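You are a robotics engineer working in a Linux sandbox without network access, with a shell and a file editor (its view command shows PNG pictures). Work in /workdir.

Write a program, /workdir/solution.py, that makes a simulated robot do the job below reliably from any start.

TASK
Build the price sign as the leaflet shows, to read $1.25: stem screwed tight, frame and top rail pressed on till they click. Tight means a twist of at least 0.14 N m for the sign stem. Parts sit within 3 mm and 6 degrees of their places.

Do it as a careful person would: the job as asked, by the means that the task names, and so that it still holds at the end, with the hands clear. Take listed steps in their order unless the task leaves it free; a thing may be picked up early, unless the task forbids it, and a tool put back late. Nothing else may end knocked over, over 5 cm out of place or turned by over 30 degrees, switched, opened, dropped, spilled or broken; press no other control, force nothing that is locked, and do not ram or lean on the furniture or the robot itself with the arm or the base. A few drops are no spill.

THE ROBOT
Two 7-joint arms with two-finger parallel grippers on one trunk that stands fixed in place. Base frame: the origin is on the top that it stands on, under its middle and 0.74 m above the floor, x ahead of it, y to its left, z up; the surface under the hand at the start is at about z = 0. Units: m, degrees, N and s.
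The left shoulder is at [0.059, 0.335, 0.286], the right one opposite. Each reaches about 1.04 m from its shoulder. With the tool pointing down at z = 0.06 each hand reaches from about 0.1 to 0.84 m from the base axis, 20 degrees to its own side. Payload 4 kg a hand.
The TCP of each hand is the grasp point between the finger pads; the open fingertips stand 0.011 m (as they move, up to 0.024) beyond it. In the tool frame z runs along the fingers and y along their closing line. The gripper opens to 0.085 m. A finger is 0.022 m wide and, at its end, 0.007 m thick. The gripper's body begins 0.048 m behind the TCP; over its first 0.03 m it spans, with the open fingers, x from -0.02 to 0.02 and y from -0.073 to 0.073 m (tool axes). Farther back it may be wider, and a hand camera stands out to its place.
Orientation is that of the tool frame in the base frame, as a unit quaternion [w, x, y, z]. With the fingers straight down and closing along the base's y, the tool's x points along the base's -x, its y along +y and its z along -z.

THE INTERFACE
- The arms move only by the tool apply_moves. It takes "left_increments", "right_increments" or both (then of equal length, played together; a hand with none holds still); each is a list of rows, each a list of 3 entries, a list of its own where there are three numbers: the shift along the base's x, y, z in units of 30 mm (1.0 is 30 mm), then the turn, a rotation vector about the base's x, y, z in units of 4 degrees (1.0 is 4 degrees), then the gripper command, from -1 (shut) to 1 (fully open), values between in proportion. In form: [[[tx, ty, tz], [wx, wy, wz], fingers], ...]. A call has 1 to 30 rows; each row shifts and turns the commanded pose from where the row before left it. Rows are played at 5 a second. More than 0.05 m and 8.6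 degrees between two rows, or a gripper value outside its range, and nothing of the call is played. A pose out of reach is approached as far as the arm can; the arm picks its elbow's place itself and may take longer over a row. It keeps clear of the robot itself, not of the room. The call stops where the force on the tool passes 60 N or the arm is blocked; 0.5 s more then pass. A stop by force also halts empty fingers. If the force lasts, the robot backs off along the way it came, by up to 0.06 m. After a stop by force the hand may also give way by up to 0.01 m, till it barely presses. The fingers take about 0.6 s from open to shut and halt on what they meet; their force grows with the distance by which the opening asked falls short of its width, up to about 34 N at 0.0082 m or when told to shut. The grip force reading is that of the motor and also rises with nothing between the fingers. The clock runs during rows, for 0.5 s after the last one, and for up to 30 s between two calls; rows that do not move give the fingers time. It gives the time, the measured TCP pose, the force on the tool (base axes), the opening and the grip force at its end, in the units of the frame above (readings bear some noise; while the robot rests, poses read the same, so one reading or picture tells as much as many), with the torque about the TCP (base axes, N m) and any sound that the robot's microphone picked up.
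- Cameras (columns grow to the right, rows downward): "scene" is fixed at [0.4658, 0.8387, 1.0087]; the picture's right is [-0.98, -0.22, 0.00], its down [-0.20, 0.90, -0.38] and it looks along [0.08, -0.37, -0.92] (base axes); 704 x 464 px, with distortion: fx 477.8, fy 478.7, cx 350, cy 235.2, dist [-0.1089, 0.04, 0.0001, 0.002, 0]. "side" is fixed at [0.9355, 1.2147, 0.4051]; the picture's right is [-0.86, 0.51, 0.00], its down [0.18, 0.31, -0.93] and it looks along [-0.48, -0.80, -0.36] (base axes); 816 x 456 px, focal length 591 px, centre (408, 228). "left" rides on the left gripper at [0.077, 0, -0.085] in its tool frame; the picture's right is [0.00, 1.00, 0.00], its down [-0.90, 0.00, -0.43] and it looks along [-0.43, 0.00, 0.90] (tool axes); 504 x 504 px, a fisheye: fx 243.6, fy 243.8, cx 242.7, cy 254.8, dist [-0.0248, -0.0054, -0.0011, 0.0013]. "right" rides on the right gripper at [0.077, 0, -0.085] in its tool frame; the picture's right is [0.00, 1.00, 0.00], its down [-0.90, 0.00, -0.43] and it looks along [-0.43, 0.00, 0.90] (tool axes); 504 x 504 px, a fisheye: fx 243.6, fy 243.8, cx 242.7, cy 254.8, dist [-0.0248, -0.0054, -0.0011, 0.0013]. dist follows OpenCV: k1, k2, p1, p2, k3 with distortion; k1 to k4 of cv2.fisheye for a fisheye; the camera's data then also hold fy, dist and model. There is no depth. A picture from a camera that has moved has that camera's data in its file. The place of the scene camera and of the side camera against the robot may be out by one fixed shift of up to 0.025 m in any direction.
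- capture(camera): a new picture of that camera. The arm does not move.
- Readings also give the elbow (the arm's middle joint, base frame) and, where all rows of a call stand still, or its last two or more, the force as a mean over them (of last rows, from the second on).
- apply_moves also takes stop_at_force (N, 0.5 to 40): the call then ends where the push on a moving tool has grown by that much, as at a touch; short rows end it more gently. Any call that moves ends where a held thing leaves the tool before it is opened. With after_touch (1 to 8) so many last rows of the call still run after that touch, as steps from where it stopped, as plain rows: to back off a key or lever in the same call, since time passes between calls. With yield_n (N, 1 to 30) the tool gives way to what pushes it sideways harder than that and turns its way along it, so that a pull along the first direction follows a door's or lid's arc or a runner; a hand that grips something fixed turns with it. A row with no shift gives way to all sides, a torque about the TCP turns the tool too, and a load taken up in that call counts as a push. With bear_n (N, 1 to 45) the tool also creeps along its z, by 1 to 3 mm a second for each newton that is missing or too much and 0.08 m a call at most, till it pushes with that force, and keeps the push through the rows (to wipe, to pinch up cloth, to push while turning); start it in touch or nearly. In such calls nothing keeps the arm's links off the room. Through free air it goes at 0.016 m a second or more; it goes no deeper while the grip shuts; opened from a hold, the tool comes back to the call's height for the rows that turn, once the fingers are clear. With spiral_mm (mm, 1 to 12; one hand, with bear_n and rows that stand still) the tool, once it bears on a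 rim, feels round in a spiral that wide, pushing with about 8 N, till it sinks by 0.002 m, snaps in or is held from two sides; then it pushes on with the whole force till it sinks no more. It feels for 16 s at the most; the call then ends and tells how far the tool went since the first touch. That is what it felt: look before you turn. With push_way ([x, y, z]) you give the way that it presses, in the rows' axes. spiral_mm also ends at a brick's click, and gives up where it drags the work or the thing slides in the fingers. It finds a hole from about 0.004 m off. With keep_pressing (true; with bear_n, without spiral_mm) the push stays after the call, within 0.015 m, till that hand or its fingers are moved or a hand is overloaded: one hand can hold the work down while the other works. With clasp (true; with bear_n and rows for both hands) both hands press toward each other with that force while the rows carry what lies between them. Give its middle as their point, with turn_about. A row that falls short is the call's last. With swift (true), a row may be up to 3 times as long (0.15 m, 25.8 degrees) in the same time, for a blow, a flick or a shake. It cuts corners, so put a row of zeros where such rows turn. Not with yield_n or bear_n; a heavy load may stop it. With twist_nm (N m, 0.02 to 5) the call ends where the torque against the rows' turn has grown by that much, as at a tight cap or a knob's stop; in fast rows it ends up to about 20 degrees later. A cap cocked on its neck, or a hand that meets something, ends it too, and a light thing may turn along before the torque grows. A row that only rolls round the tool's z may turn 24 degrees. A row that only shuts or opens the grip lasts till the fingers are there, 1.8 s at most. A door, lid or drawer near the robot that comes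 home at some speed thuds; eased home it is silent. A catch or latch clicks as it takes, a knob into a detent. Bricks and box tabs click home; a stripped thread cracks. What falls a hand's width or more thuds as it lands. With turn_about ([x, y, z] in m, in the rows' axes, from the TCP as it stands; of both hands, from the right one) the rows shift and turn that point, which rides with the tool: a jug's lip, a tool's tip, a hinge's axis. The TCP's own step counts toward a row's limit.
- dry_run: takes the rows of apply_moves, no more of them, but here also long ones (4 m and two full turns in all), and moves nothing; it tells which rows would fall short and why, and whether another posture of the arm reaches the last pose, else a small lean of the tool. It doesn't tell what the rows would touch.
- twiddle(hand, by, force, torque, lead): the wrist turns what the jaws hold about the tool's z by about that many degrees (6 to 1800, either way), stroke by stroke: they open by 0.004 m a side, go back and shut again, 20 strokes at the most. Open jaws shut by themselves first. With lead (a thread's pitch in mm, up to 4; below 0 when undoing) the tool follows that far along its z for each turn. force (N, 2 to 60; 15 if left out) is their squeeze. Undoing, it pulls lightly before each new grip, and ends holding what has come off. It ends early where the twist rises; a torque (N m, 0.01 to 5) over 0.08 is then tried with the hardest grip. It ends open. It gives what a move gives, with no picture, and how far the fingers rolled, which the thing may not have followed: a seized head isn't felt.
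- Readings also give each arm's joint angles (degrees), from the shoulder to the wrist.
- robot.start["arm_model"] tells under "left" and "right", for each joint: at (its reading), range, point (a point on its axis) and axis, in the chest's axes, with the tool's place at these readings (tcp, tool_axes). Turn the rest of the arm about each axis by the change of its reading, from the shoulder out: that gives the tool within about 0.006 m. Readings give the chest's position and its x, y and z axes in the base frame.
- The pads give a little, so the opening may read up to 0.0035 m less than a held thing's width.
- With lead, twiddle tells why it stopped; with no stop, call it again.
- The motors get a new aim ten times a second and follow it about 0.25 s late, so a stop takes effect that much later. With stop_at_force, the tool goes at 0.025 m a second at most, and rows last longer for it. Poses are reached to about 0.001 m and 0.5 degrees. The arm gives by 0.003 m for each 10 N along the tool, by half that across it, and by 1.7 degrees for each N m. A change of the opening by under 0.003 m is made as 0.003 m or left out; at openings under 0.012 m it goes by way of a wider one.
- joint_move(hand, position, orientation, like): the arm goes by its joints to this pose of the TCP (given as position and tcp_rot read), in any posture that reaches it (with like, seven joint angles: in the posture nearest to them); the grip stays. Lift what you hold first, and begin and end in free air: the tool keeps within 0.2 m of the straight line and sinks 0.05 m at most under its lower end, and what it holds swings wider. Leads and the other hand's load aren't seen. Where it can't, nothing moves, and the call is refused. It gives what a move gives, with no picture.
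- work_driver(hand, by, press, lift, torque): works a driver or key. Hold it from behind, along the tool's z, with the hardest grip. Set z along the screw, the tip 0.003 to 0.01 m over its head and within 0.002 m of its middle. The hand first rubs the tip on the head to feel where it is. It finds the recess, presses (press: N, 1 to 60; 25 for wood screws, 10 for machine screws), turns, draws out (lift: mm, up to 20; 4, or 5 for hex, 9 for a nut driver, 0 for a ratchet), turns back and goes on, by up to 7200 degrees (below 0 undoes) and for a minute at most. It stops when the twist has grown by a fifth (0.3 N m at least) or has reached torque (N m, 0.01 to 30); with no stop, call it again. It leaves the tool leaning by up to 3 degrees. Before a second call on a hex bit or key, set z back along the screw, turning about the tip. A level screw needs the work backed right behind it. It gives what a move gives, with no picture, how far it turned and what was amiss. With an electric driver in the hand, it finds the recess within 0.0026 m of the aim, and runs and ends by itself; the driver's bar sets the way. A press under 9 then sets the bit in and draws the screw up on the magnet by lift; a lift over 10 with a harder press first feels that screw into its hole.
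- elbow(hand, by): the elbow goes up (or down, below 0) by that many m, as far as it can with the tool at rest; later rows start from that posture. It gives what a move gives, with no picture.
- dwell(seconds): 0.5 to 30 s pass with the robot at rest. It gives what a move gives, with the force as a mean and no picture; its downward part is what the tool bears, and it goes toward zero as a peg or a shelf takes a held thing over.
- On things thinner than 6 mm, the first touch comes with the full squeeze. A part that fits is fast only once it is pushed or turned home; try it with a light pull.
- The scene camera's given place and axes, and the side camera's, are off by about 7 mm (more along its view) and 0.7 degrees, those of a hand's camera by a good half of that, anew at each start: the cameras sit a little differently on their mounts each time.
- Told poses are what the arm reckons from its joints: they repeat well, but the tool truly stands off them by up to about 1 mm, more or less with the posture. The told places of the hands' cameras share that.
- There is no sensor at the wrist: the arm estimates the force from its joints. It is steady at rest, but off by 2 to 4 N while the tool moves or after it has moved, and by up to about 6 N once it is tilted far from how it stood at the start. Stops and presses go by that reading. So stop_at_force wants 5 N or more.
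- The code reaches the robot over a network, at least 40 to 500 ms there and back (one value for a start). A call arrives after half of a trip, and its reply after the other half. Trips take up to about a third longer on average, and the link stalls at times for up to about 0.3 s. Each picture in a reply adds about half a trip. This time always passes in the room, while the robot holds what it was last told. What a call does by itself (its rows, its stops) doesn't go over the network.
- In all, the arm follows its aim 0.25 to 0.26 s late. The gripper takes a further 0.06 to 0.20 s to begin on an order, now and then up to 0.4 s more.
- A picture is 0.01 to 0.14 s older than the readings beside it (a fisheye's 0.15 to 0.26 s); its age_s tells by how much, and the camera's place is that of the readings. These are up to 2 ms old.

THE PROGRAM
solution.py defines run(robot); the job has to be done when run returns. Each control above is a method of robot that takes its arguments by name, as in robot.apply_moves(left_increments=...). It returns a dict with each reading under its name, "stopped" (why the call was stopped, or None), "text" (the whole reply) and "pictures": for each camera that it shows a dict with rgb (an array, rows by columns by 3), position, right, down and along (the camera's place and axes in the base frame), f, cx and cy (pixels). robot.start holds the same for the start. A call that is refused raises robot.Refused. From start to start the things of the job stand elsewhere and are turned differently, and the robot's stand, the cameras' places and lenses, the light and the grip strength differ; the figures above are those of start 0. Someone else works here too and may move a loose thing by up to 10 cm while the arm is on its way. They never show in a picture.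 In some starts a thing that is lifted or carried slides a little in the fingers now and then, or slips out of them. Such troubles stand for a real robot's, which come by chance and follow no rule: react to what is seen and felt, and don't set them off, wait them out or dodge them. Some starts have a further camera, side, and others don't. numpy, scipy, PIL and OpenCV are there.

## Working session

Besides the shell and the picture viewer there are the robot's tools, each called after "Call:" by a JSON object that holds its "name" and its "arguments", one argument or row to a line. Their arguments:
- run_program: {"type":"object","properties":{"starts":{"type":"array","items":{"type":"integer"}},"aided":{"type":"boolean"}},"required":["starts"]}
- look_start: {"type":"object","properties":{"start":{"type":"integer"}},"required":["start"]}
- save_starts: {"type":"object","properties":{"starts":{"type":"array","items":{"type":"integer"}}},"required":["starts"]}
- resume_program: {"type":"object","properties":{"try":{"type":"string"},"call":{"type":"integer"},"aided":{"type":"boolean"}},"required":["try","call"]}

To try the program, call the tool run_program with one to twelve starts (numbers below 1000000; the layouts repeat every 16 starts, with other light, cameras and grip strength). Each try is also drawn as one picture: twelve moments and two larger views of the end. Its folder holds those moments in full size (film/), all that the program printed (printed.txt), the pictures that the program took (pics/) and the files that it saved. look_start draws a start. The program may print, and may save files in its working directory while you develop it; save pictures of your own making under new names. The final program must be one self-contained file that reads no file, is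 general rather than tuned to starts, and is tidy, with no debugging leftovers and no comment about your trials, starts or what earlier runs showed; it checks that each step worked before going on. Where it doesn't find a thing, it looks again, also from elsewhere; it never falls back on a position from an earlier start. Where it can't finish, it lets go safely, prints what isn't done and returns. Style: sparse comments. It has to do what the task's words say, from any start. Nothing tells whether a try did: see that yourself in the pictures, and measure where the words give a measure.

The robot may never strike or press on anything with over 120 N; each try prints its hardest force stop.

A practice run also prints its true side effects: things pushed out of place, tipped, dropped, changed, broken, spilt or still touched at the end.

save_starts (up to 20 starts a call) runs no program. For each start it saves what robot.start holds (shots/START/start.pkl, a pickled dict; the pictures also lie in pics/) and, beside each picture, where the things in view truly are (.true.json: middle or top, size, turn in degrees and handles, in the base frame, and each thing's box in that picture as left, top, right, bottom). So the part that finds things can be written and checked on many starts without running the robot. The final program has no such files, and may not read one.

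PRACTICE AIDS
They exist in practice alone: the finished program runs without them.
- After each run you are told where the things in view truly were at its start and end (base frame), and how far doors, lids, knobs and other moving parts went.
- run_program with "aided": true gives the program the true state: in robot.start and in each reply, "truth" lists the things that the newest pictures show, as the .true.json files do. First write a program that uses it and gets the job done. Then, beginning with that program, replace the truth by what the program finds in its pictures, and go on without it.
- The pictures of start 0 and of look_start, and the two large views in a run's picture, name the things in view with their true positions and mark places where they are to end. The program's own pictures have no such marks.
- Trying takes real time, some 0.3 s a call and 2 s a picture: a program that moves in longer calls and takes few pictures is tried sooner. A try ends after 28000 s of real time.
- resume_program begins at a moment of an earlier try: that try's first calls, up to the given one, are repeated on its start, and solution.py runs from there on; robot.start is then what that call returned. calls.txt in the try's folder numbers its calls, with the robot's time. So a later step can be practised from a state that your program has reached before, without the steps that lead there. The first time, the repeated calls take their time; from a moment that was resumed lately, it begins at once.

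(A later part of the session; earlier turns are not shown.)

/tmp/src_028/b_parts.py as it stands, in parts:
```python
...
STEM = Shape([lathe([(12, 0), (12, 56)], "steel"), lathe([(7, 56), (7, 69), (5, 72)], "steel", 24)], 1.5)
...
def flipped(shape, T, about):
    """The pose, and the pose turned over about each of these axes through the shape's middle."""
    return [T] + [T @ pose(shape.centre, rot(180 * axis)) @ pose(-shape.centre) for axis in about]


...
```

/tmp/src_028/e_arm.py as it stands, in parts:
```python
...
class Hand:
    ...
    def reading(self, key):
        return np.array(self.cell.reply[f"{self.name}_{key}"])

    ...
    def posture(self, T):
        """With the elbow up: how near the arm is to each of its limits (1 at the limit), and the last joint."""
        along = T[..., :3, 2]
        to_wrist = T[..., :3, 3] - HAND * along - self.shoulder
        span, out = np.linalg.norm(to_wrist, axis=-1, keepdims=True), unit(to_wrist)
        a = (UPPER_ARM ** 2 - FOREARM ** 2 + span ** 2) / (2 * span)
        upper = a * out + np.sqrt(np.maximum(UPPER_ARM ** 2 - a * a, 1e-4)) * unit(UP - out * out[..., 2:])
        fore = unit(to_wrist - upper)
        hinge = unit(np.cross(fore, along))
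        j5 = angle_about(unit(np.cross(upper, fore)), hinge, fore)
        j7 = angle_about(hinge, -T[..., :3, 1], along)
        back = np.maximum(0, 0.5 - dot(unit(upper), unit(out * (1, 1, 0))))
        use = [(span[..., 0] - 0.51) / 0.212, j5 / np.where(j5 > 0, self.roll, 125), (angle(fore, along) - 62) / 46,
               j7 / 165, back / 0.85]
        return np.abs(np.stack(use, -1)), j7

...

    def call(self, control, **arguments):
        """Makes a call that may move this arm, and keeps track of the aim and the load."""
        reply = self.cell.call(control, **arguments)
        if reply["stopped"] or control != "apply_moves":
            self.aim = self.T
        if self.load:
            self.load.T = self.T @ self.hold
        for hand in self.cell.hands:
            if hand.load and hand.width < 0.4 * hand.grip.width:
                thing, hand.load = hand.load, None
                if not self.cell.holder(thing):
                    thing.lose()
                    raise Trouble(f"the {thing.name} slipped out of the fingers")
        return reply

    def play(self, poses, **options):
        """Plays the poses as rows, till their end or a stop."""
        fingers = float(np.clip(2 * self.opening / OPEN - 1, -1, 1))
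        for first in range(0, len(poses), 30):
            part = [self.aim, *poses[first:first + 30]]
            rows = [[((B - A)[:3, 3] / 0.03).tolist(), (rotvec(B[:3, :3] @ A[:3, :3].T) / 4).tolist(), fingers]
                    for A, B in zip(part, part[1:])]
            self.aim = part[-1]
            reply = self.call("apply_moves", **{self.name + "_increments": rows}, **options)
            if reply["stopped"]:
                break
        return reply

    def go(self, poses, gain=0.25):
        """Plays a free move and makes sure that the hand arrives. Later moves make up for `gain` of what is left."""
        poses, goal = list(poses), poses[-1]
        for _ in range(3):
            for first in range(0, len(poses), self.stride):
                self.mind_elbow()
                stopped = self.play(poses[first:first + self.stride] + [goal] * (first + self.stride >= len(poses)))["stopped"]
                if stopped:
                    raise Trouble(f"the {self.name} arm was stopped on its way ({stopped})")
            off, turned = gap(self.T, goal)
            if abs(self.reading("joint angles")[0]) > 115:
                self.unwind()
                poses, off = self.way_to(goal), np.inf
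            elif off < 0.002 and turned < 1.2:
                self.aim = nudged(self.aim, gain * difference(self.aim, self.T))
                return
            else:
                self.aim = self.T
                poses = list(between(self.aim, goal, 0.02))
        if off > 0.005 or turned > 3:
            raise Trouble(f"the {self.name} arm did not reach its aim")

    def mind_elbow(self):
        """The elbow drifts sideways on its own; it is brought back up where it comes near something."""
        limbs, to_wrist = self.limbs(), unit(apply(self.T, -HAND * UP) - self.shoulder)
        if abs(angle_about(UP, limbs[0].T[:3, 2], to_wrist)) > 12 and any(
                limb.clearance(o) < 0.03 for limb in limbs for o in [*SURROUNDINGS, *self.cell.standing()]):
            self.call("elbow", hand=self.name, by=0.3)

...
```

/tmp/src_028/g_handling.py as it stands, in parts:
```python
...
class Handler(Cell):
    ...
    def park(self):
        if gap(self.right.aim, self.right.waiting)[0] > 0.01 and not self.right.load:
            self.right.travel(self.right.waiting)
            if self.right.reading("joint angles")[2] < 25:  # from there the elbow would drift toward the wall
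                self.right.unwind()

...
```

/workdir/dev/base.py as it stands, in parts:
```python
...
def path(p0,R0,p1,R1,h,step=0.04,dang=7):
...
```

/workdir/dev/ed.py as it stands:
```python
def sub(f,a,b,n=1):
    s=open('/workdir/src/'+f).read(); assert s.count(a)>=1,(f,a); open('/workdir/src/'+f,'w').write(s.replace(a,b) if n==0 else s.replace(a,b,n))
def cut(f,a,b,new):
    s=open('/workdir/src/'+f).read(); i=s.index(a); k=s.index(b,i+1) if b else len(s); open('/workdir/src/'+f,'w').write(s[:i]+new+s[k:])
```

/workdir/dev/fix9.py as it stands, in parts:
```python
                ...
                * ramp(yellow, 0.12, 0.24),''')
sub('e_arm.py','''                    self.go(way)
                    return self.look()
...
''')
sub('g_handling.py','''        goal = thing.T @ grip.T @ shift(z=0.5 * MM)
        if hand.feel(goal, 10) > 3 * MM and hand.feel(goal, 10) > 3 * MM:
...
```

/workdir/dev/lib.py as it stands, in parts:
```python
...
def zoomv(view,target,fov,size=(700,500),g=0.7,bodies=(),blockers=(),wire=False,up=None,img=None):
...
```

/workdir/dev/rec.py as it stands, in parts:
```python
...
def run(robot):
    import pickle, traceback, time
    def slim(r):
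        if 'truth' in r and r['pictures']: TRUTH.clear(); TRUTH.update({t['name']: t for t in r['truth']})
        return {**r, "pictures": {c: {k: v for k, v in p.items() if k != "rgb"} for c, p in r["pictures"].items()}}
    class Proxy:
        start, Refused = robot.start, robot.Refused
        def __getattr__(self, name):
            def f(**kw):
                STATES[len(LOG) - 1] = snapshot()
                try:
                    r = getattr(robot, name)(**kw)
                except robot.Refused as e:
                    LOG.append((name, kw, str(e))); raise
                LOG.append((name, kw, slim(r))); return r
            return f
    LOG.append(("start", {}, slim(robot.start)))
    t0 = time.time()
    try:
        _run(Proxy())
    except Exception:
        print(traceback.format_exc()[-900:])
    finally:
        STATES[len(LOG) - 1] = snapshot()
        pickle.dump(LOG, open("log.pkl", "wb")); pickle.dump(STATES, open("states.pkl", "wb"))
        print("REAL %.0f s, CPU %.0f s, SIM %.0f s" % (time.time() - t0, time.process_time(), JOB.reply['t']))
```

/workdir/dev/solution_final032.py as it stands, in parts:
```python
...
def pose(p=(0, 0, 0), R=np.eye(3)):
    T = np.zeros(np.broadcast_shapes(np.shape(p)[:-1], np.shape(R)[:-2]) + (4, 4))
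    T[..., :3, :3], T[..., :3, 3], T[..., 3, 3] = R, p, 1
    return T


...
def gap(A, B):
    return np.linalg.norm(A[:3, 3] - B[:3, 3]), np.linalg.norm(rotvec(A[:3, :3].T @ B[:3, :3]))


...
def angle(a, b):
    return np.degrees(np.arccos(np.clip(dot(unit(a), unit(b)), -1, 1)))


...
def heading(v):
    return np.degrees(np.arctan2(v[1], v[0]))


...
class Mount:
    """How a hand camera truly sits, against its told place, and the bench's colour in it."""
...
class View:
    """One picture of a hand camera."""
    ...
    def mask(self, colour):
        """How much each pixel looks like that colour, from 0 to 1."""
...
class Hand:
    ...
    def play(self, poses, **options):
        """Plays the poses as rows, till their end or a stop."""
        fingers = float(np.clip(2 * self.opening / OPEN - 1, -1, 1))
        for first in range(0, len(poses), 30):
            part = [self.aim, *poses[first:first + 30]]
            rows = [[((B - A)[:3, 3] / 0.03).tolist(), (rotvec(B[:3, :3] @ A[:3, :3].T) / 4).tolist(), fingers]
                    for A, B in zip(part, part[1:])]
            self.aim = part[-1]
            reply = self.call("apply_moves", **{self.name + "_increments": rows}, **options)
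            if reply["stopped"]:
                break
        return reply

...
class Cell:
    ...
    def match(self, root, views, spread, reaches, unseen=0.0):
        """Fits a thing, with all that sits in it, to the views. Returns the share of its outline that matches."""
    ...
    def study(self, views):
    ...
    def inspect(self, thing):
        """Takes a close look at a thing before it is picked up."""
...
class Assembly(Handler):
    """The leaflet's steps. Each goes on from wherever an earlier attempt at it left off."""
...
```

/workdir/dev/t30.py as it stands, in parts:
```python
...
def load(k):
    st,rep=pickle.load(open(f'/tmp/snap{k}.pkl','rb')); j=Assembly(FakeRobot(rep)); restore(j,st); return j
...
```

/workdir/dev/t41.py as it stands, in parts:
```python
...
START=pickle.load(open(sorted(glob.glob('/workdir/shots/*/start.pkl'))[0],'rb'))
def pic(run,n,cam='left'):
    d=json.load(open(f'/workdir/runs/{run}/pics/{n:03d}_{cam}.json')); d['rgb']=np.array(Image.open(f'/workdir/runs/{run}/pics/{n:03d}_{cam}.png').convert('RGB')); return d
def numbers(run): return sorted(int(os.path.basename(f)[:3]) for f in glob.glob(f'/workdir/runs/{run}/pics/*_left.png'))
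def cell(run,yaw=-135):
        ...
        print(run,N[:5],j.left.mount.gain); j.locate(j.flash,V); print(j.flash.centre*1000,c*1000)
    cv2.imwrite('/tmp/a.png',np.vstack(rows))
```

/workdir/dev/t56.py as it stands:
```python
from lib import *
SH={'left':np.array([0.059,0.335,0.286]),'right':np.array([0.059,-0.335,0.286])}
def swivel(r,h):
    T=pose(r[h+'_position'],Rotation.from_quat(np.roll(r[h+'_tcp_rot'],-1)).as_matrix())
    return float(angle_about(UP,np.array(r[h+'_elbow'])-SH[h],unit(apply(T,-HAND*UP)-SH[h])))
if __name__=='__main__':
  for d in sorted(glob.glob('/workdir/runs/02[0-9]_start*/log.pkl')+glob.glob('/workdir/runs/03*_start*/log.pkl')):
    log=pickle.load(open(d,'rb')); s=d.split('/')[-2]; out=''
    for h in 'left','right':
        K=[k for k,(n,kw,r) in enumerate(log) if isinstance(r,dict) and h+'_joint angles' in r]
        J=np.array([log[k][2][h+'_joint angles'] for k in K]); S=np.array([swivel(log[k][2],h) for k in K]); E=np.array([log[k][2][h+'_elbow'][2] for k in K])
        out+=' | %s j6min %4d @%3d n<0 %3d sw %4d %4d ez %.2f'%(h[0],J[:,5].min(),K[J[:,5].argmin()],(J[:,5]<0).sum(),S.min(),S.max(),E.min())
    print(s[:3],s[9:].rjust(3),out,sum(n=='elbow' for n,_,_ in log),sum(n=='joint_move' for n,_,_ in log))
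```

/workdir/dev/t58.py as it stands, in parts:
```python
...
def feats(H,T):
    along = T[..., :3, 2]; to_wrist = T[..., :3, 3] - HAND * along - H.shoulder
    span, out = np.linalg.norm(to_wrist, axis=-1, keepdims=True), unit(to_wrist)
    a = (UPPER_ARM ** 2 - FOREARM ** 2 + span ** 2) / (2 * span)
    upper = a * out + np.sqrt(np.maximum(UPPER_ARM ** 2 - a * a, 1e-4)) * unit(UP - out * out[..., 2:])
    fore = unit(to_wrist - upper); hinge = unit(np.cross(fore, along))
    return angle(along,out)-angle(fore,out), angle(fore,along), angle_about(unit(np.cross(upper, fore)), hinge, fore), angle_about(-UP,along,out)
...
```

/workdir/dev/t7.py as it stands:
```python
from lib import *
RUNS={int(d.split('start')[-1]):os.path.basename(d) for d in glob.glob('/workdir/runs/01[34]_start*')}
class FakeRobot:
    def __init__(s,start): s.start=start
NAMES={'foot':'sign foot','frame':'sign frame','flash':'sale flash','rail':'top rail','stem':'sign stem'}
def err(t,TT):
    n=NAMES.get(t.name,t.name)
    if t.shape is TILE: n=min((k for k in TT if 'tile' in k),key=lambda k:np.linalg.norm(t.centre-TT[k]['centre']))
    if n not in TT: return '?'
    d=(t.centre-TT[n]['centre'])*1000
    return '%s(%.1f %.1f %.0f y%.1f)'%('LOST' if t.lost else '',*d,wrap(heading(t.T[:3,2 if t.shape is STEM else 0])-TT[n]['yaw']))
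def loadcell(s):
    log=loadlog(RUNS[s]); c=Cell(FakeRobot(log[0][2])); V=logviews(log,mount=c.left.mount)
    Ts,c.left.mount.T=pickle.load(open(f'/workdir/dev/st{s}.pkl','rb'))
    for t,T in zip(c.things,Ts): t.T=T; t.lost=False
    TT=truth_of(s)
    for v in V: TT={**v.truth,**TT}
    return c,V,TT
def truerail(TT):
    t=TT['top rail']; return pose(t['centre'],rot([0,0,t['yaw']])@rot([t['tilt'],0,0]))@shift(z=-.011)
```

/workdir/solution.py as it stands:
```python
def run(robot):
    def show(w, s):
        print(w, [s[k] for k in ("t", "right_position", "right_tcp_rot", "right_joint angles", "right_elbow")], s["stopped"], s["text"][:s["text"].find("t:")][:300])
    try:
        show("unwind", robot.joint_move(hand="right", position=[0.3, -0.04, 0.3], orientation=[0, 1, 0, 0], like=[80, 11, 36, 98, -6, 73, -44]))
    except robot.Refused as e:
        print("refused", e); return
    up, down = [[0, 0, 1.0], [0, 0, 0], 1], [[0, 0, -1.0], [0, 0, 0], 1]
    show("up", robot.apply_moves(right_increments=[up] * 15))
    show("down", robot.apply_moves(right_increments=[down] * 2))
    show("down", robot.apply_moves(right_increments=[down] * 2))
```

```bash
cd /workdir; cp dev/solution_final032.py solution.py; cd dev; cat > t59.py <<'EOF'
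from t56 import *
for d in sorted(glob.glob('/workdir/runs/02[3-9]_start*/log.pkl')+glob.glob('/workdir/runs/03*_start*/log.pkl')):
    log=pickle.load(open(d,'rb')); S=pickle.load(open(d.replace('log.pkl','states.pkl'),'rb'))
    for k,(n,kw,r) in enumerate(log):
        if isinstance(r,str): print(d.split('/')[-2],k,n,'REFUSED',r[:150]); continue
        for i,h in enumerate(('left','right')):
            if h+'_increments' in kw and len(kw)==1 and not r['stopped']:
                a=S[k-1]['hands'][i]['aim']; T=pose(r[h+'_position'],Rotation.from_quat(np.roll(r[h+'_tcp_rot'],-1)).as_matrix()); g=gap(a,T)
                if g[0]>.006 or g[1]>3: print(d.split('/')[-2],k,h,len(kw[h+'_increments']),'%.0f mm %.0f deg'%(g[0]*1000,g[1]),'F %.0f'%np.linalg.norm(r[h+'_force']),*np.round(r[h+'_joint angles']).astype(int),[x for x in r if x not in log[k-1][2] and 'left' not in x and 'right' not in x])
EOF
OMP_NUM_THREADS=1 python t59.py
```

```text
023_start11 46 left 1 7 mm 0 deg F 2 -51 61 -15 93 -60 56 -35 ['t', 'chest position', 'chest axes']
023_start11 47 left 5 8 mm 0 deg F 3 -54 59 -14 93 -58 59 -36 []
023_start22 85 right 8 10 mm 1 deg F 3 44 21 -2 93 -16 48 -29 []
023_start22 86 right 8 10 mm 1 deg F 2 52 11 3 97 0 73 -50 []
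024_start33 87 left 1 7 mm 2 deg F 8 -34 61 4 77 -55 74 -42 []
024_start33 89 left 1 7 mm 2 deg F 3 -34 61 4 77 -55 74 -42 ['t', 'chest position', 'chest axes']
024_start33 90 left 5 13 mm 2 deg F 2 -36 59 6 75 -54 77 -43 []
027_start304 30 left 4 141 mm 153 deg F 2 -44 48 -4 67 -14 90 -34 ['heard']
027_start304 31 left 7 141 mm 153 deg F 2 -44 48 -4 67 -14 90 -34 []
027_start304 321 left 16 33 mm 0 deg F 2 -31 38 -50 67 28 87 -58 ['heard']
027_start304 322 left 7 33 mm 0 deg F 2 -31 38 -50 67 28 87 -58 []
027_start304 554 left 4 269 mm 89 deg F 1 -21 60 44 41 -37 88 -35 ['heard']
027_start304 555 left 7 269 mm 89 deg F 1 -21 60 44 41 -37 88 -35 []
027_start306 85 left 8 235 mm 3 deg F 3 -2 44 22 63 -10 65 -27 ['heard']
027_start306 86 left 7 235 mm 3 deg F 2 -2 44 22 63 -10 66 -27 []
027_start306 221 left 4 319 mm 1 deg F 3 -6 12 -12 113 3 56 -50 []
027_start306 222 left 7 319 mm 1 deg F 3 -6 12 -12 113 3 56 -50 []
027_start306 331 left 5 7 mm 0 deg F 3 -4 35 -12 104 10 42 -56 []
027_start306 332 left 7 7 mm 0 deg F 3 -4 35 -12 104 10 42 -56 []
027_start306 493 left 12 139 mm 4 deg F 4 -3 22 23 86 -1 50 -23 ['heard']
027_start306 494 left 7 139 mm 4 deg F 4 -3 22 23 86 -1 50 -23 []
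027_start307 101 left 4 11 mm 0 deg F 1 -10 59 27 47 -25 66 8 []
027_start307 102 left 7 11 mm 0 deg F 1 -10 59 27 47 -25 66 8 []
027_start308 87 left 10 155 mm 3 deg F 1 11 35 39 87 -16 43 -14 ['heard']
027_start308 88 left 7 155 mm 3 deg F 1 11 35 39 87 -16 43 -14 []
027_start308 229 left 5 271 mm 7 deg F 0 10 21 -5 94 2 65 -52 ['heard']
027_start308 230 left 7 271 mm 7 deg F 0 10 21 -5 94 2 65 -52 []
027_start309 34 left 7 234 mm 105 deg F 2 33 25 7 99 31 62 -111 []
027_start309 283 left 5 7 mm 0 deg F 2 -11 26 13 121 -10 34 1 []
027_start309 284 left 7 7 mm 0 deg F 2 -11 26 13 121 -10 34 1 []
027_start309 358 left 9 180 mm 18 deg F 1 -30 36 2 67 -1 77 -30 ['heard']
027_start309 359 left 7 180 mm 18 deg F 1 -30 36 2 67 -1 77 -30 []
027_start309 434 left 14 76 mm 8 deg F 1 -4 24 11 81 5 53 -25 ['heard']
027_start309 435 left 7 76 mm 8 deg F 1 -4 24 11 81 5 53 -25 []
027_start309 495 left 4 47 mm 0 deg F 4 -51 79 -25 50 -37 74 28 []
027_start309 496 left 7 47 mm 0 deg F 4 -51 78 -25 50 -37 74 28 []
027_start310 359 left 20 77 mm 69 deg F 1 -52 38 -20 65 -24 75 -92 ['heard']
027_start310 360 left 7 77 mm 69 deg F 1 -52 38 -20 65 -24 75 -92 []
027_start310 441 left 14 51 mm 5 deg F 2 12 26 33 80 -6 55 -22 ['heard']
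027_start310 442 left 7 51 mm 5 deg F 1 12 27 33 80 -6 56 -22 []
027_start311 136 left 4 12 mm 0 deg F 1 -1 55 23 56 -11 63 -40 []
027_start311 137 left 7 12 mm 0 deg F 1 -1 55 23 56 -11 63 -40 []
027_start311 252 left 4 303 mm 1 deg F 3 -33 14 -40 113 10 56 -33 ['heard']
027_start311 253 left 7 303 mm 1 deg F 3 -33 14 -40 113 10 56 -33 []
027_start311 532 left 11 78 mm 19 deg F 1 6 29 47 79 -21 70 2 ['heard']
027_start311 533 left 7 79 mm 19 deg F 1 6 29 47 79 -21 70 2 []
027_start311 687 left 1 12 mm 1 deg F 13 -22 77 47 29 -46 82 -35 []
027_start311 688 left 1 11 mm 1 deg F 1 -22 77 47 29 -46 83 -35 []
027_start311 719 left 3 542 mm 44 deg F 1 -29 61 18 39 -28 73 57 ['heard']
027_start311 720 left 7 542 mm 44 deg F 1 -29 61 18 39 -28 73 57 []
027_start313 85 left 3 296 mm 7 deg F 2 -1 59 32 42 -13 63 -34 []
027_start313 86 left 7 296 mm 7 deg F 2 0 59 32 42 -13 63 -34 []
027_start314 66 left 3 141 mm 172 deg F 1 -39 53 -27 67 -7 75 113 []
027_start314 67 left 7 141 mm 172 deg F 1 -39 53 -27 67 -7 75 113 []
027_start314 156 left 5 233 mm 7 deg F 1 5 49 42 63 -22 56 -23 []
027_start314 157 left 7 233 mm 7 deg F 1 5 49 42 63 -22 56 -23 []
027_start314 231 left 20 39 mm 0 deg F 3 -8 31 37 72 -18 83 -3 ['heard']
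027_start314 232 left 7 38 mm 0 deg F 1 -8 31 37 72 -18 83 -3 []
027_start314 573 left 5 181 mm 125 deg F 3 -36 44 6 67 -5 69 -29 []
027_start314 574 left 7 181 mm 125 deg F 3 -36 44 6 67 -5 69 -29 []
030_start512 30 left 26 25 mm 27 deg F 2 -70 58 -50 79 -14 66 78 ['heard']
030_start512 31 left 7 24 mm 27 deg F 2 -70 58 -50 79 -14 66 78 []
030_start513 30 left 6 117 mm 46 deg F 2 -20 48 8 60 6 62 -52 ['heard']
030_start513 31 left 7 117 mm 46 deg F 2 -20 48 8 60 6 63 -52 []
030_start513 497 left 7 230 mm 10 deg F 2 -29 47 -23 45 26 68 -24 []
030_start515 53 left 17 99 mm 33 deg F 2 -34 33 -2 92 -41 55 -47 ['heard']
030_start515 54 left 7 99 mm 34 deg F 2 -34 33 -2 92 -41 55 -47 []
030_start517 106 left 10 56 mm 8 deg F 2 18 32 41 93 -18 41 -11 []
030_start517 107 left 7 56 mm 8 deg F 2 18 32 41 93 -18 41 -11 []
030_start517 348 left 6 152 mm 106 deg F 3 -36 37 -7 70 5 74 -43 ['heard']
030_start517 349 left 7 152 mm 106 deg F 3 -36 37 -7 70 5 74 -43 []
030_start519 284 left 13 25 mm 12 deg F 1 -24 18 -1 90 0 72 -10 ['heard']
030_start519 285 left 7 25 mm 12 deg F 1 -24 18 -1 90 0 72 -10 []
030_start519 419 left 24 123 mm 21 deg F 2 40 28 39 104 13 42 -116 ['heard']
030_start519 420 left 7 123 mm 21 deg F 2 40 28 39 104 13 42 -116 []
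030_start519 498 left 4 10 mm 0 deg F 2 -26 55 -18 64 28 56 -56 []
030_start519 499 left 7 11 mm 0 deg F 2 -26 55 -18 64 28 56 -56 []
030_start522 288 left 3 269 mm 129 deg F 0 -21 60 45 45 -41 78 -19 []
030_start522 289 left 7 269 mm 129 deg F 0 -21 60 45 45 -41 78 -19 []
030_start523 216 left 13 82 mm 1 deg F 1 -13 22 -8 81 3 77 -39 ['heard']
030_start523 217 left 7 82 mm 1 deg F 1 -13 22 -8 81 3 77 -39 []
030_start523 352 left 29 72 mm 56 deg F 2 63 53 121 113 122 -90 -175 []
030_start523 353 left 8 124 mm 97 deg F 2 63 53 121 113 122 -90 -175 []
030_start523 354 left 15 124 mm 97 deg F 2 63 53 121 113 122 -90 -175 []
030_start523 355 left 15 124 mm 97 deg F 2 63 53 121 113 122 -90 -175 []
030_start523 361 left 23 42 mm 0 deg F 3 79 60 85 116 102 -46 -103 []
030_start523 386 right 1 7 mm 0 deg F 2 76 10 31 94 -5 78 -44 []
030_start523 387 right 4 7 mm 0 deg F 2 75 11 31 98 -6 72 -44 []
030_start523 420 left 29 94 mm 63 deg F 2 59 52 126 119 121 -96 -175 ['t', 'chest position', 'chest axes']
030_start523 421 left 10 178 mm 118 deg F 2 59 52 126 119 121 -96 -175 []
030_start523 422 left 18 178 mm 118 deg F 2 59 52 126 119 121 -96 -175 []
030_start523 423 left 18 178 mm 118 deg F 2 59 52 126 119 121 -96 -175 []
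030_start523 427 left 14 266 mm 28 deg F 2 59 52 126 119 121 -96 -175 []
030_start523 428 left 15 266 mm 28 deg F 2 59 52 126 119 121 -96 -175 []
030_start523 429 left 15 266 mm 28 deg F 2 59 52 126 119 121 -96 -175 []
030_start525 33 left 25 69 mm 0 deg F 4 -87 81 -62 90 -17 56 116 ['heard']
030_start525 34 left 7 69 mm 0 deg F 3 -87 81 -62 90 -17 56 116 []
030_start525 370 left 3 22 mm 0 deg F 2 -7 56 28 61 -14 46 -26 []
030_start525 371 left 7 23 mm 0 deg F 2 -7 56 28 60 -14 46 -26 []
```

```bash
cd /workdir/dev; cat > t60.py <<'EOF'
from t58 import *
for d in sorted(glob.glob('/workdir/runs/02[0-9]_start*/log.pkl')+glob.glob('/workdir/runs/03*_start*/log.pkl')):
    log=pickle.load(open(d,'rb')); j=Assembly(FakeRobot(log[0][2])); out=[]
    for k,(n,kw,r) in enumerate(log):
        for h in 'left','right':
            if h+'_increments' in kw and isinstance(r,dict):
                j.reply.update(r); H=getattr(j,h); g=feats(H,H.T)[0]
                nxt=log[k+1] if k+1<len(log) else ('',{},{})
                if g<6 and (h=='left' or 'stop_at_force' in kw): out.append('%s%d%s:%.0f'%(h[0],k,'c' if nxt[0]=='capture' else 'F' if 'stop_at_force' in kw else '',g))
    if out: print(d.split('/')[-2],*out)
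EOF
OMP_NUM_THREADS=1 python t60.py; grep -n "def \|Hand\.\|\.call\|\.play" drops.py | head -30; cat mock.py | head -30
```

```text
020_start4 l15:-11
021_start11 l22F:2 l23:2 l24:5
021_start31 l202:6 l203F:-4 l204:-4 l205:-0
023_start11 l25F:2 l26:2 l27:5
023_start20 l18:-9
023_start21 l17c:3 l41c:3
023_start27 l25F:3 l26:3
024_start33 l56:4 l57c:4
024_start43 l26F:2 l27:2 l28:5
024_start47 l232F:-3 l233:-3 l234:1
027_start304 l352F:6
027_start309 l18c:4 l71:5 l72c:4
027_start315 l24F:2 l25:2 l26:5 l27:3
030_start517 l18c:3 l49F:5 l50:5 l119:5 l120:-17 l121:6 l122c:6
030_start523 l26F:3 l27:3 l28:6 l263:3 l264c:1 l295c:-7 l316c:-2 l344c:-2
1:def with_drops(robot, chances):
5:    def apply_moves(**kw):
25:        def __getattr__(self, name):
30:def run(robot):
"""Kinematic stand-in for the robot: checks program logic and planning, not physics."""
from t7 import *
import lib, traceback
from drop import fall
RGB={'black':(35,35,37),'steel':(190,190,195),'shiny':(200,200,200),'white':(205,205,205),'wood':(200,170,120),'tile':(215,175,20),'orange':(215,105,25),'green':(45,125,65),None:(150,120,80)}
LABEL={'dollar':'$','one':'1.','two':'2','five':'5','seven':'7','nine':'9'}
class Mock:
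    class Refused(Exception): pass
    def __init__(s,k,events=(),seed=0):
        s.start=pickle.load(open(f'/workdir/shots/{k}/start.pkl','rb')); T=truth_of(k); s.B={}; s.events=list(events); s.rng=np.random.default_rng(seed); s.n=0; s.t=0; s.pics=0
        for n,sh,z in (('sign foot',FOOT,0),('sign frame',FRAME,.005),('numeral block',NUMERAL_BLOCK,0)): s.B[n.replace('sign ','')]=Body(sh,stand(T[n],z))
        s.B['fitting block']=Body(FITTING_BLOCK,s.B['frame'].T@inv(FRAME_IN_BLOCK)); s.B['flash']=Body(FLASH,s.B['fitting block'].T@FLASH_IN_BLOCK)
        for n in T:
            if n.endswith('tile'): s.B['tile '+LABEL[n.split()[-2]]]=Body(TILE,stand(T[n],.005))
        s.B['rail']=Body(RAIL,truerail(T)); t=T['sign stem']; s.B['stem']=Body(STEM,pose(t['centre'],axes(direction(t['yaw']),direction(t['yaw']+90)))@shift(z=-.036))
        t=T.get('leaflet',{'centre':[.78,.28],'yaw':-135}); s.B['leaflet']=Body(LEAFLET,stand(t,0)@shift(y=-LEAFLET.centre[1]))
        s.T={h:pose(s.start[h+'_position'],Rotation.from_quat(np.roll(s.start[h+'_tcp_rot'],-1)).as_matrix()) for h in('left','right')}
        s.w={h:.0852 for h in s.T}; s.held={h:None for h in s.T}; s.hold={}; s.lift=0; s.bumps=set()
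        s.err={h:nudged(np.eye(4),s.rng.normal(size=6)*(2,2,3,.25,.25,.25)) for h in s.T}; s.start['pictures']['right']=s.capture('right')['pictures']['right']; s.pics=s.n=0
    def state(s,**k):
        r={'t':s.t,'stopped':None,'pictures':{},**k}
        for h,T in s.T.items(): r.update({h+'_position':T[:3,3],h+'_tcp_rot':np.roll(Rotation.from_matrix(T[:3,:3]).as_quat(),1),h+'_width':s.w[h],h+'_force':[0,0,0],h+'_joint angles':[0]*7,h+'_moment':[0,0,k.get('mz',0)]})
        for h,T in s.T.items():
            S=np.array([.059,.335*(1 if h=='left' else -1),.286]); w=apply(T,-HAND*UP)-S; d=np.linalg.norm(w); a=(UPPER_ARM**2-FOREARM**2+d*d)/2/d; o=w/d
            r[h+'_elbow']=S+a*o+np.sqrt(max(UPPER_ARM**2-a*a,0))*unit(UP-o*o[2])
        return r
    def home(s,n):
        B=s.B; b=B[n]; F=B['frame'].T
        if n=='stem': return [B['foot'].T@STEM_ON_STUD]
        if n=='frame': return [B['foot'].T@shift(z=.004)@FRAME_HOME,B['fitting block'].T@FRAME_IN_BLOCK]
```

```bash
cd /workdir/dev; sed -n 30,200p mock.py | tail -32; cat drops.py | head -24
```

```text
        for n,b in [*s.B.items()]+[(h,gripper(s.T[h],s.w[h],h!=camera)) for h in s.T]:
            o=apply(inv(b.T),eye); r=rays@b.T[:3,:3]; c=b.shape.centre-o; near=np.flatnonzero(c@c-(r@c)**2<b.shape.radius**2); r=r[near]
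            for so in b.shape.solids:
                e=so.entry(o,r); k=np.flatnonzero((e<t[near])&(e>.03))
                if not len(k): continue
                P=o+r[k]*e[k,None]; N=so.planes[(P@so.planes[:,:3].T+so.planes[:,3]).argmax(1),:3]; col=np.tile(np.array(RGB['black' if n in s.T else so.colour],float),(len(k),1)); P=P/MM
                if b.shape is TILE:
                    if n[-1]=='$': col[:]=(175,25,25)
                    i,j=np.round((60-P[:,2])/3).astype(int),np.round((P[:,0]+15)/2.5).astype(int); ink=np.pad(GLYPHS[n[5:]],9)[i+9,j+9]/2*(N[:,1]<-.9)
                    col+=ink[:,None]*(np.array((220,220,220) if n[-1]=='$' else (25,25,25))-col)
                if b.shape is RAIL:
                    x=-P[:,0]*N[:,1]; ink=(np.abs(N[:,1])>.9)*(np.abs(x)<67)*(np.abs(P[:,2]-11)<6.5)*(np.abs(x[:,None]-RAIL_GAPS).min(1)>2.3)*.7; col+=ink[:,None]*(220-col)
                im[near[k]]=col*(.8+.2*(N@b.T[2,:3]))[:,None]; t[near[k]]=e[k]
        p['rgb']=np.clip(cv2.GaussianBlur(im.reshape(504,504,3),(0,0),.7)+s.rng.normal(size=(504,504,3))*2,0,255).astype(np.uint8); s.last=p['rgb']
        return {'pictures':{camera:p},'stopped':None}
    def verdict(s):
        B=s.B; F=B['frame'].T; bad=[n for n,H in [('stem',B['foot'].T@STEM_HOME),('frame',B['foot'].T@FRAME_HOME),('rail',F@RAIL_HOME),('flash',B['rail'].T@FLASH_HOME)] if gap(B[n].T,H)[0]>.003 or B[n].T[2,2]<.99]
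        return bad+[l for l,h in zip(PRICE,TILE_HOMES) if gap(B['tile '+l].T,F@h)[0]>.003 or gap(B['tile '+l].T,F@h)[1]>6]
if __name__=='__main__':
    verbose='-v' in sys.argv
    for a in [a for a in sys.argv[1:] if a!='-v']:
        k,*ev=a.split(','); ev=[e.split(':') for e in ev]; seed=int(k.split('.')[1]) if '.' in k else 0; k=int(k.split('.')[0])
        m=Mock(k,[(e[0],e[1].replace('_',' '),float(e[2]),(e+['flat'])[3]) for e in ev],seed); t0=time.process_time(); L=[]
        def note_(what,th,*v):
            if what=='aim': v=(*v,'TRUE',*min(((inv(H)@m.B[th.name].T)[:2,3]/MM for H in m.home(th.name)),key=np.linalg.norm))
            L.append('#%d %s %s '%(m.n,what,th.name)+' '.join('%.2f'%x if isinstance(x,float) else str(x) for x in v))
        lib.note=note_
        print('==',a,flush=True)
        try: run(m)
        except Exception: print(''.join(traceback.format_exc().splitlines(True)[-7:])[-600:],*L[-4:],sep='\n')
        open(f'/tmp/mock_{a}.txt','w').write('\n'.join(L))
        print('   BAD' if m.verdict() else '   OK',m.verdict(),'calls',m.n,'pics',m.pics,'sim %.0f cpu %.0f'%(m.t,time.process_time()-t0),flush=True)
def with_drops(robot, chances):
    """Practice only: lets go of the load at a random row of a carry."""
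    rng = np.random.default_rng(int(abs(robot.start["left_position"][0]) * 1e4 + robot.start["pictures"]["left"]["rgb"].sum() % 9973))
    state = dict(load=None, left=np.inf, count={})
    def apply_moves(**kw):
        key = next(k for k in kw if k.endswith("_increments")); hand = getattr(JOB, key.split("_")[0]); rows = kw[key]; t = hand.load
        if t is not state["load"] and not any(h.load for h in JOB.hands if h is not hand):
            state["load"] = t
            if t:
                n = state["count"].get(t, 0); c = chances.get(t.name.split()[0], ())
                state["left"] = int(rng.uniform(1, 45)) if n < len(c) and rng.random() < c[n] else np.inf
        if not t or len(kw) > 1 or sum(bool(h.load) for h in JOB.hands) > 1 or rows[0][2] > -0.99 or not np.any([r[:2] for r in rows]):
            return robot.apply_moves(**kw)
        if state["left"] >= len(rows):
            state["left"] -= len(rows); return robot.apply_moves(**kw)
        k, wide = state["left"], float(np.clip(2 * (hand.width + 0.008) / OPEN - 1, -1, 1)); state["left"] = np.inf
        state["count"][t] = state["count"].get(t, 0) + 1
        still = lambda f: [[0, 0, 0], [0, 0, 0], f]
        robot.apply_moves(**{key: rows[:min(k, 27)] + [[a, b, wide] for a, b, _ in rows[min(k, 27):][:2]] + [still(wide)]})
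        r = robot.apply_moves(**{key: [still(wide)] * 2 + [still(-1)] * 5})
        note("DROP", t, *r[hand.name + "_position"])
        return {**r, "stopped": "practice drop"}
    class Dropping:
        start, Refused = robot.start, robot.Refused
```

```bash
cd /workdir/dev; cp -r ../src /tmp/src_032; python - <<'EOF'
from ed import sub,cut
sub('e_arm.py','''        use = [(span[..., 0] - 0.51) / 0.212, j5 / np.where(j5 > 0, self.roll, 125), (angle(fore, along) - 62) / 46,
               j7 / 165, back / 0.85]
''','''        least_bend = angle(along, out) - angle(fore, out)  # at none, a swing of the elbow may flip the wrist over
        use = [(span[..., 0] - 0.51) / 0.212, j5 / np.where(j5 > 0, self.roll, 125), (angle(fore, along) - 62) / 46,
               j7 / 165, back / 0.85, np.maximum(0, 19 - least_bend) / 14]
''')
sub('e_arm.py','''    def call(self, control, **arguments):
        """Makes a call that may move this arm, and keeps track of the aim and the load."""
        reply = self.cell.call(control, **arguments)
        if reply["stopped"] or control != "apply_moves":
            self.aim = self.T
''','''    def call(self, control, aim=None, **arguments):
        """Makes a call that may move this arm, and keeps track of the aim and the load."""
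        reply = self.cell.call(control, **arguments)
        self.aim = self.T if aim is None or reply["stopped"] else aim
''')
sub('e_arm.py','''            self.aim = part[-1]
            reply = self.call("apply_moves", **{self.name + "_increments": rows}, **options)
''','''            reply = self.call("apply_moves", part[-1], **{self.name + "_increments": rows}, **options)
''')
sub('e_arm.py','''was stopped on its way ({stopped})")
            off, turned = gap(self.T, goal)
            if abs(self.reading("joint angles")[0]) > 115:
''','''was stopped on its way ({stopped})")
                if self.tangled():
                    break
            off, turned = gap(self.T, goal)
            if self.tangled() or abs(self.reading("joint angles")[0]) > 115:
''')
sub('e_arm.py','''    def mind_elbow(self):''','''    def tangled(self):
        """Whether the wrist has flipped over, or the hand falls short of its aim with nothing in its way."""
        short = np.greater(gap(self.T, self.aim), (0.02, 8)).any() and np.linalg.norm(self.reading("force")) < 12
        return short or self.reading("joint angles")[5] < -20

    def mind_elbow(self):''')
sub('g_handling.py','''            if self.right.reading("joint angles")[2] < 25:  # from there the elbow would drift toward the wall''',
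'''            if not 25 < self.right.reading("joint angles")[2] < 60:  # from there the elbow would drift to a side''')
EOF
ls ../shots | tr '\n' ' '; grep -n "\.call(" ../src/*.py | grep -v "def "; grep -n "src" t7.py lib.py
(OMP_NUM_THREADS=1 python mock.py 0 1 2 3 4 5 6 7 > /tmp/m1 2>&1 & OMP_NUM_THREADS=1 python mock.py 8 9 10 11 12 13 14 15 > /tmp/m2 2>&1 & ) ; sleep 560; cat /tmp/m1 /tmp/m2
```

```text
0 1 10 11 12 13 14 15 16 17 18 2 20 21 22 23 25 26 27 28 29 3 30 32 33 34 35 36 37 39 4 5 6 7 8 9 ../src/e_arm.py:132:        reply = self.cell.call(control, **arguments)
../src/e_arm.py:151:            reply = self.call("apply_moves", part[-1], **{self.name + "_increments": rows}, **options)
../src/e_arm.py:190:            self.call("elbow", hand=self.name, by=0.3)
../src/e_arm.py:198:        self.call("joint_move", hand=self.name, position=self.home[:3, 3].tolist(), orientation=[0, 1, 0, 0], like=self.joints)
../src/e_arm.py:239:        view = View(self.cell.call("capture", camera=self.name)["pictures"][self.name], self.width, self.mount)
../src/h_job.py:51:            reply = hand.call("twiddle", hand=hand.name, by=720, force=15, torque=TIGHT, lead=1.25)
../src/h_job.py:56:        hand.call("elbow", hand=hand.name, by=0.3)
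lib.py:3:for _f in sorted(glob.glob('/workdir/src/*.py')): exec(compile(open(_f).read(),_f,'exec'))
== 0
  MOCK BUMP left rail 300
The sign is built.
   OK [] calls 341 pics 76 sim 681 cpu 103
== 1
  MOCK BUMP left rail 318
The sign is built.
   OK [] calls 359 pics 79 sim 722 cpu 107
== 2
  MOCK BUMP left rail 304
The sign is built.
   OK [] calls 346 pics 76 sim 680 cpu 101
== 3
  MOCK BUMP left rail 316
The sign is built.
   OK [] calls 358 pics 79 sim 718 cpu 108
== 4
  MOCK BUMP left rail 301
The sign is built.
   OK [] calls 343 pics 76 sim 698 cpu 99
== 5
== 8
  MOCK BUMP left rail 302
The sign is built.
   OK [] calls 344 pics 76 sim 687 cpu 100
== 9
  MOCK BUMP left rail 304
The sign is built.
   OK [] calls 346 pics 76 sim 692 cpu 104
== 10
  MOCK BUMP left rail 303
The sign is built.
   OK [] calls 345 pics 76 sim 699 cpu 99
== 11
  MOCK BUMP left rail 319
The sign is built.
   OK [] calls 360 pics 79 sim 732 cpu 110
== 12
  MOCK BUMP left rail 313
The sign is built.
   OK [] calls 354 pics 79 sim 704 cpu 103
== 13
```

```bash
cd /workdir; ls runs/032_start702/pics | grep png | sed -n 10,62p | tr '\n' ' '; cat > dev/t61.py <<'EOF'
from t41 import *
run='032_start702'
F=sorted(glob.glob(f'/workdir/runs/{run}/pics/*_right.png'))[1:16]; ims=[]
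for f in F:
    n=int(os.path.basename(f)[:3]); v=View(pic(run,n,'right'),.085,Mount())
    im=zoomv(v,np.array([.615,.427,.065]),48,(300,330),g=.7); cv2.putText(im,str(n),(5,15),0,.5,(0,255,255),1); ims.append(im)
cv2.imwrite('/tmp/a.png',np.vstack([np.hstack(ims[i:i+5]) for i in (0,5,10)]))
EOF
cd dev; OMP_NUM_THREADS=1 python t61.py; cat /tmp/m1 /tmp/m2 | grep -v BUMP | tail -32 | tr '\n' ' '
```

```text
022_left.png 025_left.png 027_left.png 031_left.png 049_right.png 050_left.png 054_right.png 055_left.png 069_right.png 070_left.png 085_right.png 086_left.png 089_right.png 090_left.png 091_right.png 110_right.png 111_left.png 114_right.png 115_left.png 116_right.png 135_right.png 136_left.png 139_right.png 140_left.png 141_right.png 155_right.png 156_left.png 169_right.png 170_left.png 171_right.png 175_right.png 176_left.png 177_right.png 189_right.png 190_left.png 191_right.png 200_left.png 204_left.png 207_left.png 228_right.png 229_left.png 242_right.png 243_left.png 246_right.png 247_left.png 253_left.png 263_left.png 267_left.png 284_left.png 287_left.png 300_right.png 302_left.png 305_right.png == 0 The sign is built.    OK [] calls 341 pics 76 sim 681 cpu 103 == 1 The sign is built.    OK [] calls 359 pics 79 sim 722 cpu 107 == 2 The sign is built.    OK [] calls 346 pics 76 sim 680 cpu 101 == 3 The sign is built.    OK [] calls 358 pics 79 sim 718 cpu 108 == 4 The sign is built.    OK [] calls 343 pics 76 sim 698 cpu 99 == 5 == 8 The sign is built.    OK [] calls 344 pics 76 sim 687 cpu 100 == 9 The sign is built.    OK [] calls 346 pics 76 sim 692 cpu 104 == 10 The sign is built.    OK [] calls 345 pics 76 sim 699 cpu 99 == 11 The sign is built.    OK [] calls 360 pics 79 sim 732 cpu 110 == 12 The sign is built.    OK [] calls 354 pics 79 sim 704 cpu 103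 == 13 
```

View /tmp/a.png

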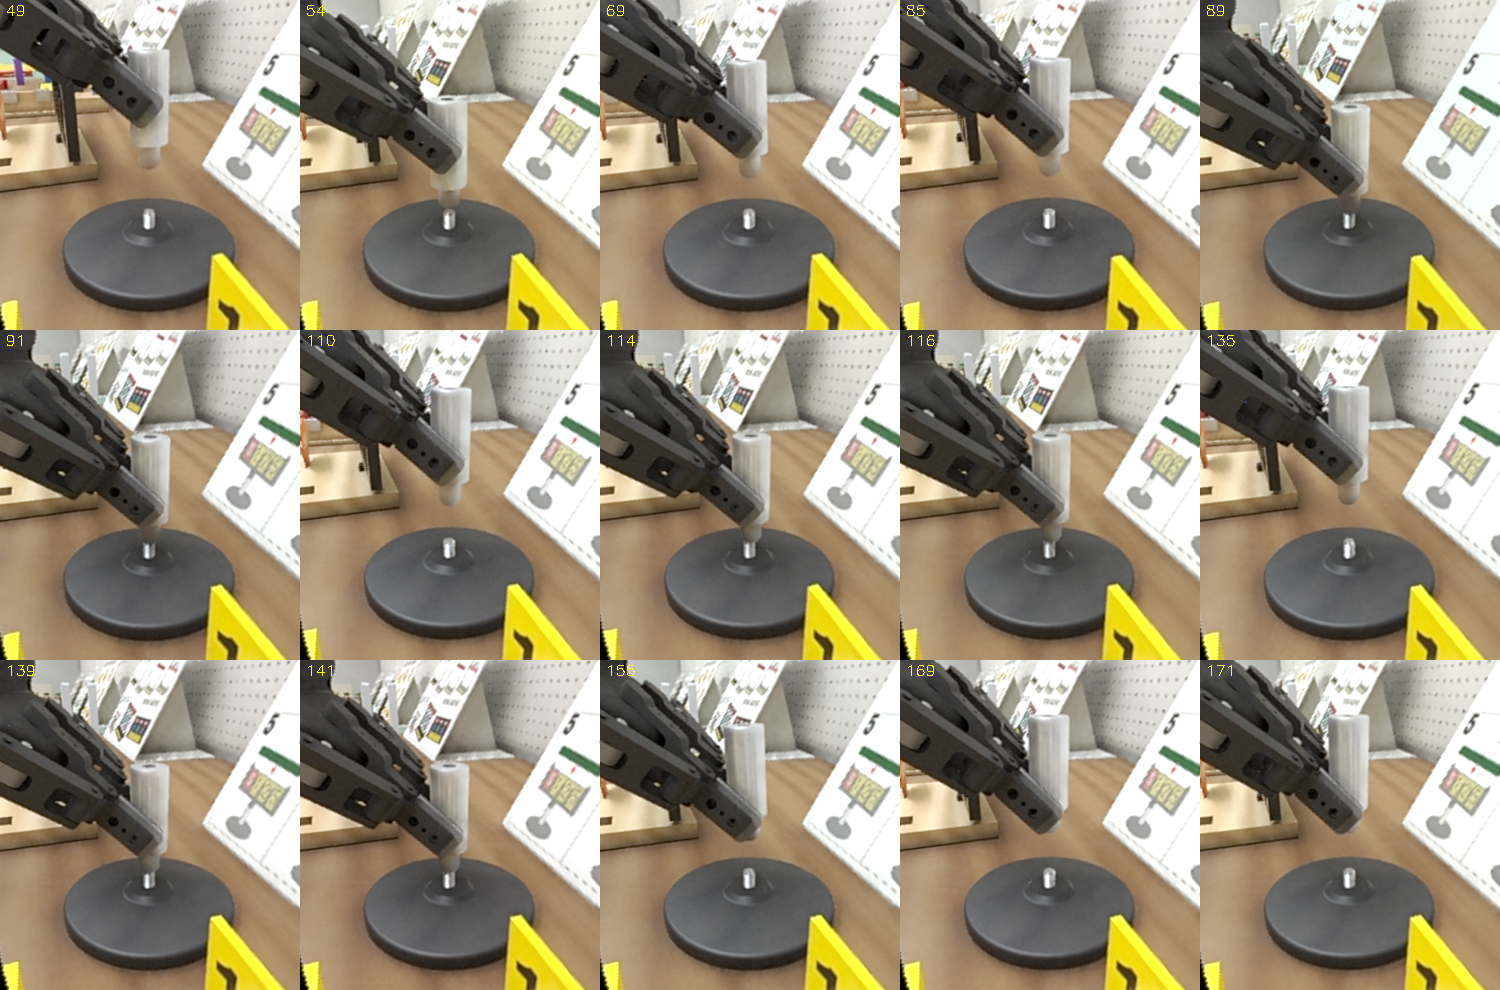

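```bash
cd /workdir; grep -n "STEM" src/b_parts.py; grep -n "def flipped" -A6 src/*.py | cut -d- -f3-; grep -n "class Kind" -A22 src/b_parts.py | cut -d- -f2-; cat > dev/t62.py <<'EOF'
from t41 import *
run='032_start702'; j=Assembly(FakeRobot(START)); N=numbers(run); print(N[:11])
def nt(w,t,*v):
    if t is j.stem: print(w,np.round(t.centre*1000),'%.0f'%heading(t.T[:3,2]),np.round(np.array(v,float),2))
lib.note=nt
j.study([View(pic(run,k),.085,j.left.mount) for k in N[1:6]])
V=[View(pic(run,k),.085,j.left.mount) for k in N[7:9]]
j.look_at=lambda *a,**k:V
j.inspect(j.stem); ims=[]
for T in flipped(STEM,j.stem.T,[Y]):
    j.stem.T=T; m=j.match(j.stem,V,3,(8,5,3,2)); print(m)
    ims.append(np.hstack([zoomv(v,j.stem.centre,26,(400,400),bodies=[j.stem],g=1) for v in V]+[zoomv(v,j.stem.centre,26,(400,400),g=1,img=np.dstack([v.mask('steel')*255]*3)) for v in V]))
cv2.imwrite('/tmp/a.png',np.vstack(ims))
EOF
cd dev; OMP_NUM_THREADS=1 python t62.py
```

```text
65:STEM = Shape([lathe([(12, 0), (12, 56)], "steel"), lathe([(7, 56), (7, 69), (5, 72)], "steel", 24)], 1.5)
79:STEM_ON_STUD, STEM_HOME, FRAME_HOME = shift(z=25 * MM), shift(z=20 * MM), shift(z=75.3 * MM)
158:STEM_KIND = Kind(STEM, [Y], (-90, 0), grips(0, 24, 45, X, Y, (0, 10.5, 28), (-40, -30, -50, -10, 15, 35))
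src/b_parts.py:145:def flipped(shape, T, about):
    """The pose, and the pose turned over about each of these axes through the shape's middle."""
    return [T] + [T @ pose(shape.centre, rot(180 * axis)) @ pose(-shape.centre) for axis in about]


class Kind:
    """A part's shape, the turns that leave it alike to the eye, its ways of lying, and its usual and rare grips."""
150:class Kind:
    """A part's shape, the turns that leave it alike to the eye, its ways of lying, and its usual and rare grips."""

    def __init__(self, shape, flips=(), tips=(0,), usual=(), rare=()):
        self.shape, self.flips, self.usual, self.grips = shape, flips, usual, [*usual, *rare]
        self.rests = [moved(T, -UP * apply(T, shape.corners)[:, 2].min()) for T in [turn(x=a) for a in tips]]


STEM_KIND = Kind(STEM, [Y], (-90, 0), grips(0, 24, 45, X, Y, (0, 10.5, 28), (-40, -30, -50, -10, 15, 35))
                 + [g for a in range(0, 180, 30) for g in grips(0, 24, 45, direction(a), -UP, (0, 0, 28))],
                 [g.at(turn(z=a) @ g.T) for a in range(0, 180, 30) for g in all_round(3, X, 24, 24, (0, 56))])
FRAME_KIND = Kind(FRAME, [UP], (93.3, -93.3), grips(0, 11.5, 32, Y, -UP, (0, 0, 41), (0, 12, -12, 24, -24))
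                  + either(lambda s: either(lambda t: grips(2, 54, 72, UP, s * Y, (t * 45.5, s * 4, 47), (0, 20, -20))))
                  + either(lambda s: grips(2, 24, 45, X, s * Y, (0, s * 10, 7), (0, s * 25)))
                  + either(lambda s: grips(3, 11.5, 36, Y, s * X, (s * -76, 0, 45), (0, 25, -25))),
                  all_round(3, Y, 201, 11.5, (20, 28)) + all_round(3, X, 24, 20, (0, 20)) + all_round(3, Y, 10, 11.5, (28, 74))
                  + either(lambda s: all_round(3, UP, sorted((s * 40, s * 51)), 11.5, (20, 74))
                           + all_round(3, Y, sorted((s * 40, s * 51)), 11.5, (28, 74))
                           + all_round(4, Y, sorted((s * 89.5, s * 100.5)), 11.5, (20, 98))
                           + all_round(4, X, sorted((s * 89.5, s * 100.5)), 11.5, (76, 98))))
TILE_KIND = Kind(TILE, [X, Y, UP], (90, -90), grips(0, 4, 20, Y, -UP, (0, 0, 48), (0, 15, -15, 30, -30))
                 + grips(2, 4, 26, Y, UP, (0, 0, 22), (0, 25, -25, 45, -45))
                 + either(lambda s: grips(2, 4, 26, Y, s * X, (0, 0, 13), (0, s * -25)))
[0, 9, 12, 14, 17, 19, 22, 25, 27, 31, 50]
candidate [516. 504.  12.] -24 [0.   0.76 0.49]
candidate [513. 505.  12.] 153 [0.   0.76 0.41]
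candidate [501. 511.  12.] 155 [0.   0.65 0.37]
candidate [515. 504.  12.] -24 [0.   0.76 0.48]
candidate [516. 504.  12.] -24 [0.   0.75 0.48]
candidate [514. 505.  12.] 151 [0.  0.7 0.4]
located [516. 504.  12.] -24 [1.24]
attitude [521. 500.  36.] -114 [0.4  0.43 0.27 0.24]
candidate [513. 504.  12.] 155 [0.   0.5  0.43]
candidate [514. 504.  12.] -25 [0.   0.51 0.39]
candidate [513. 505.  12.] 155 [0.   0.52 0.42]
candidate [514. 504.  12.] -25 [0.   0.52 0.39]
candidate [499. 510.  12.] 156 [0.   0.44 0.31]
candidate [499. 509.  12.] -18 [0.   0.44 0.38]
candidate [533. 490.  12.] 138 [0.   0.38 0.28]
candidate [537. 490.  12.] -32 [0.   0.38 0.17]
located [513. 505.  12.] 155 [0.98]
follow [513. 505.  12.] 155 [ 0.5   0.17  0.   -0.04  0.   -0.04  0.  ]
0.4311594202898551
0.3964285714285714
```

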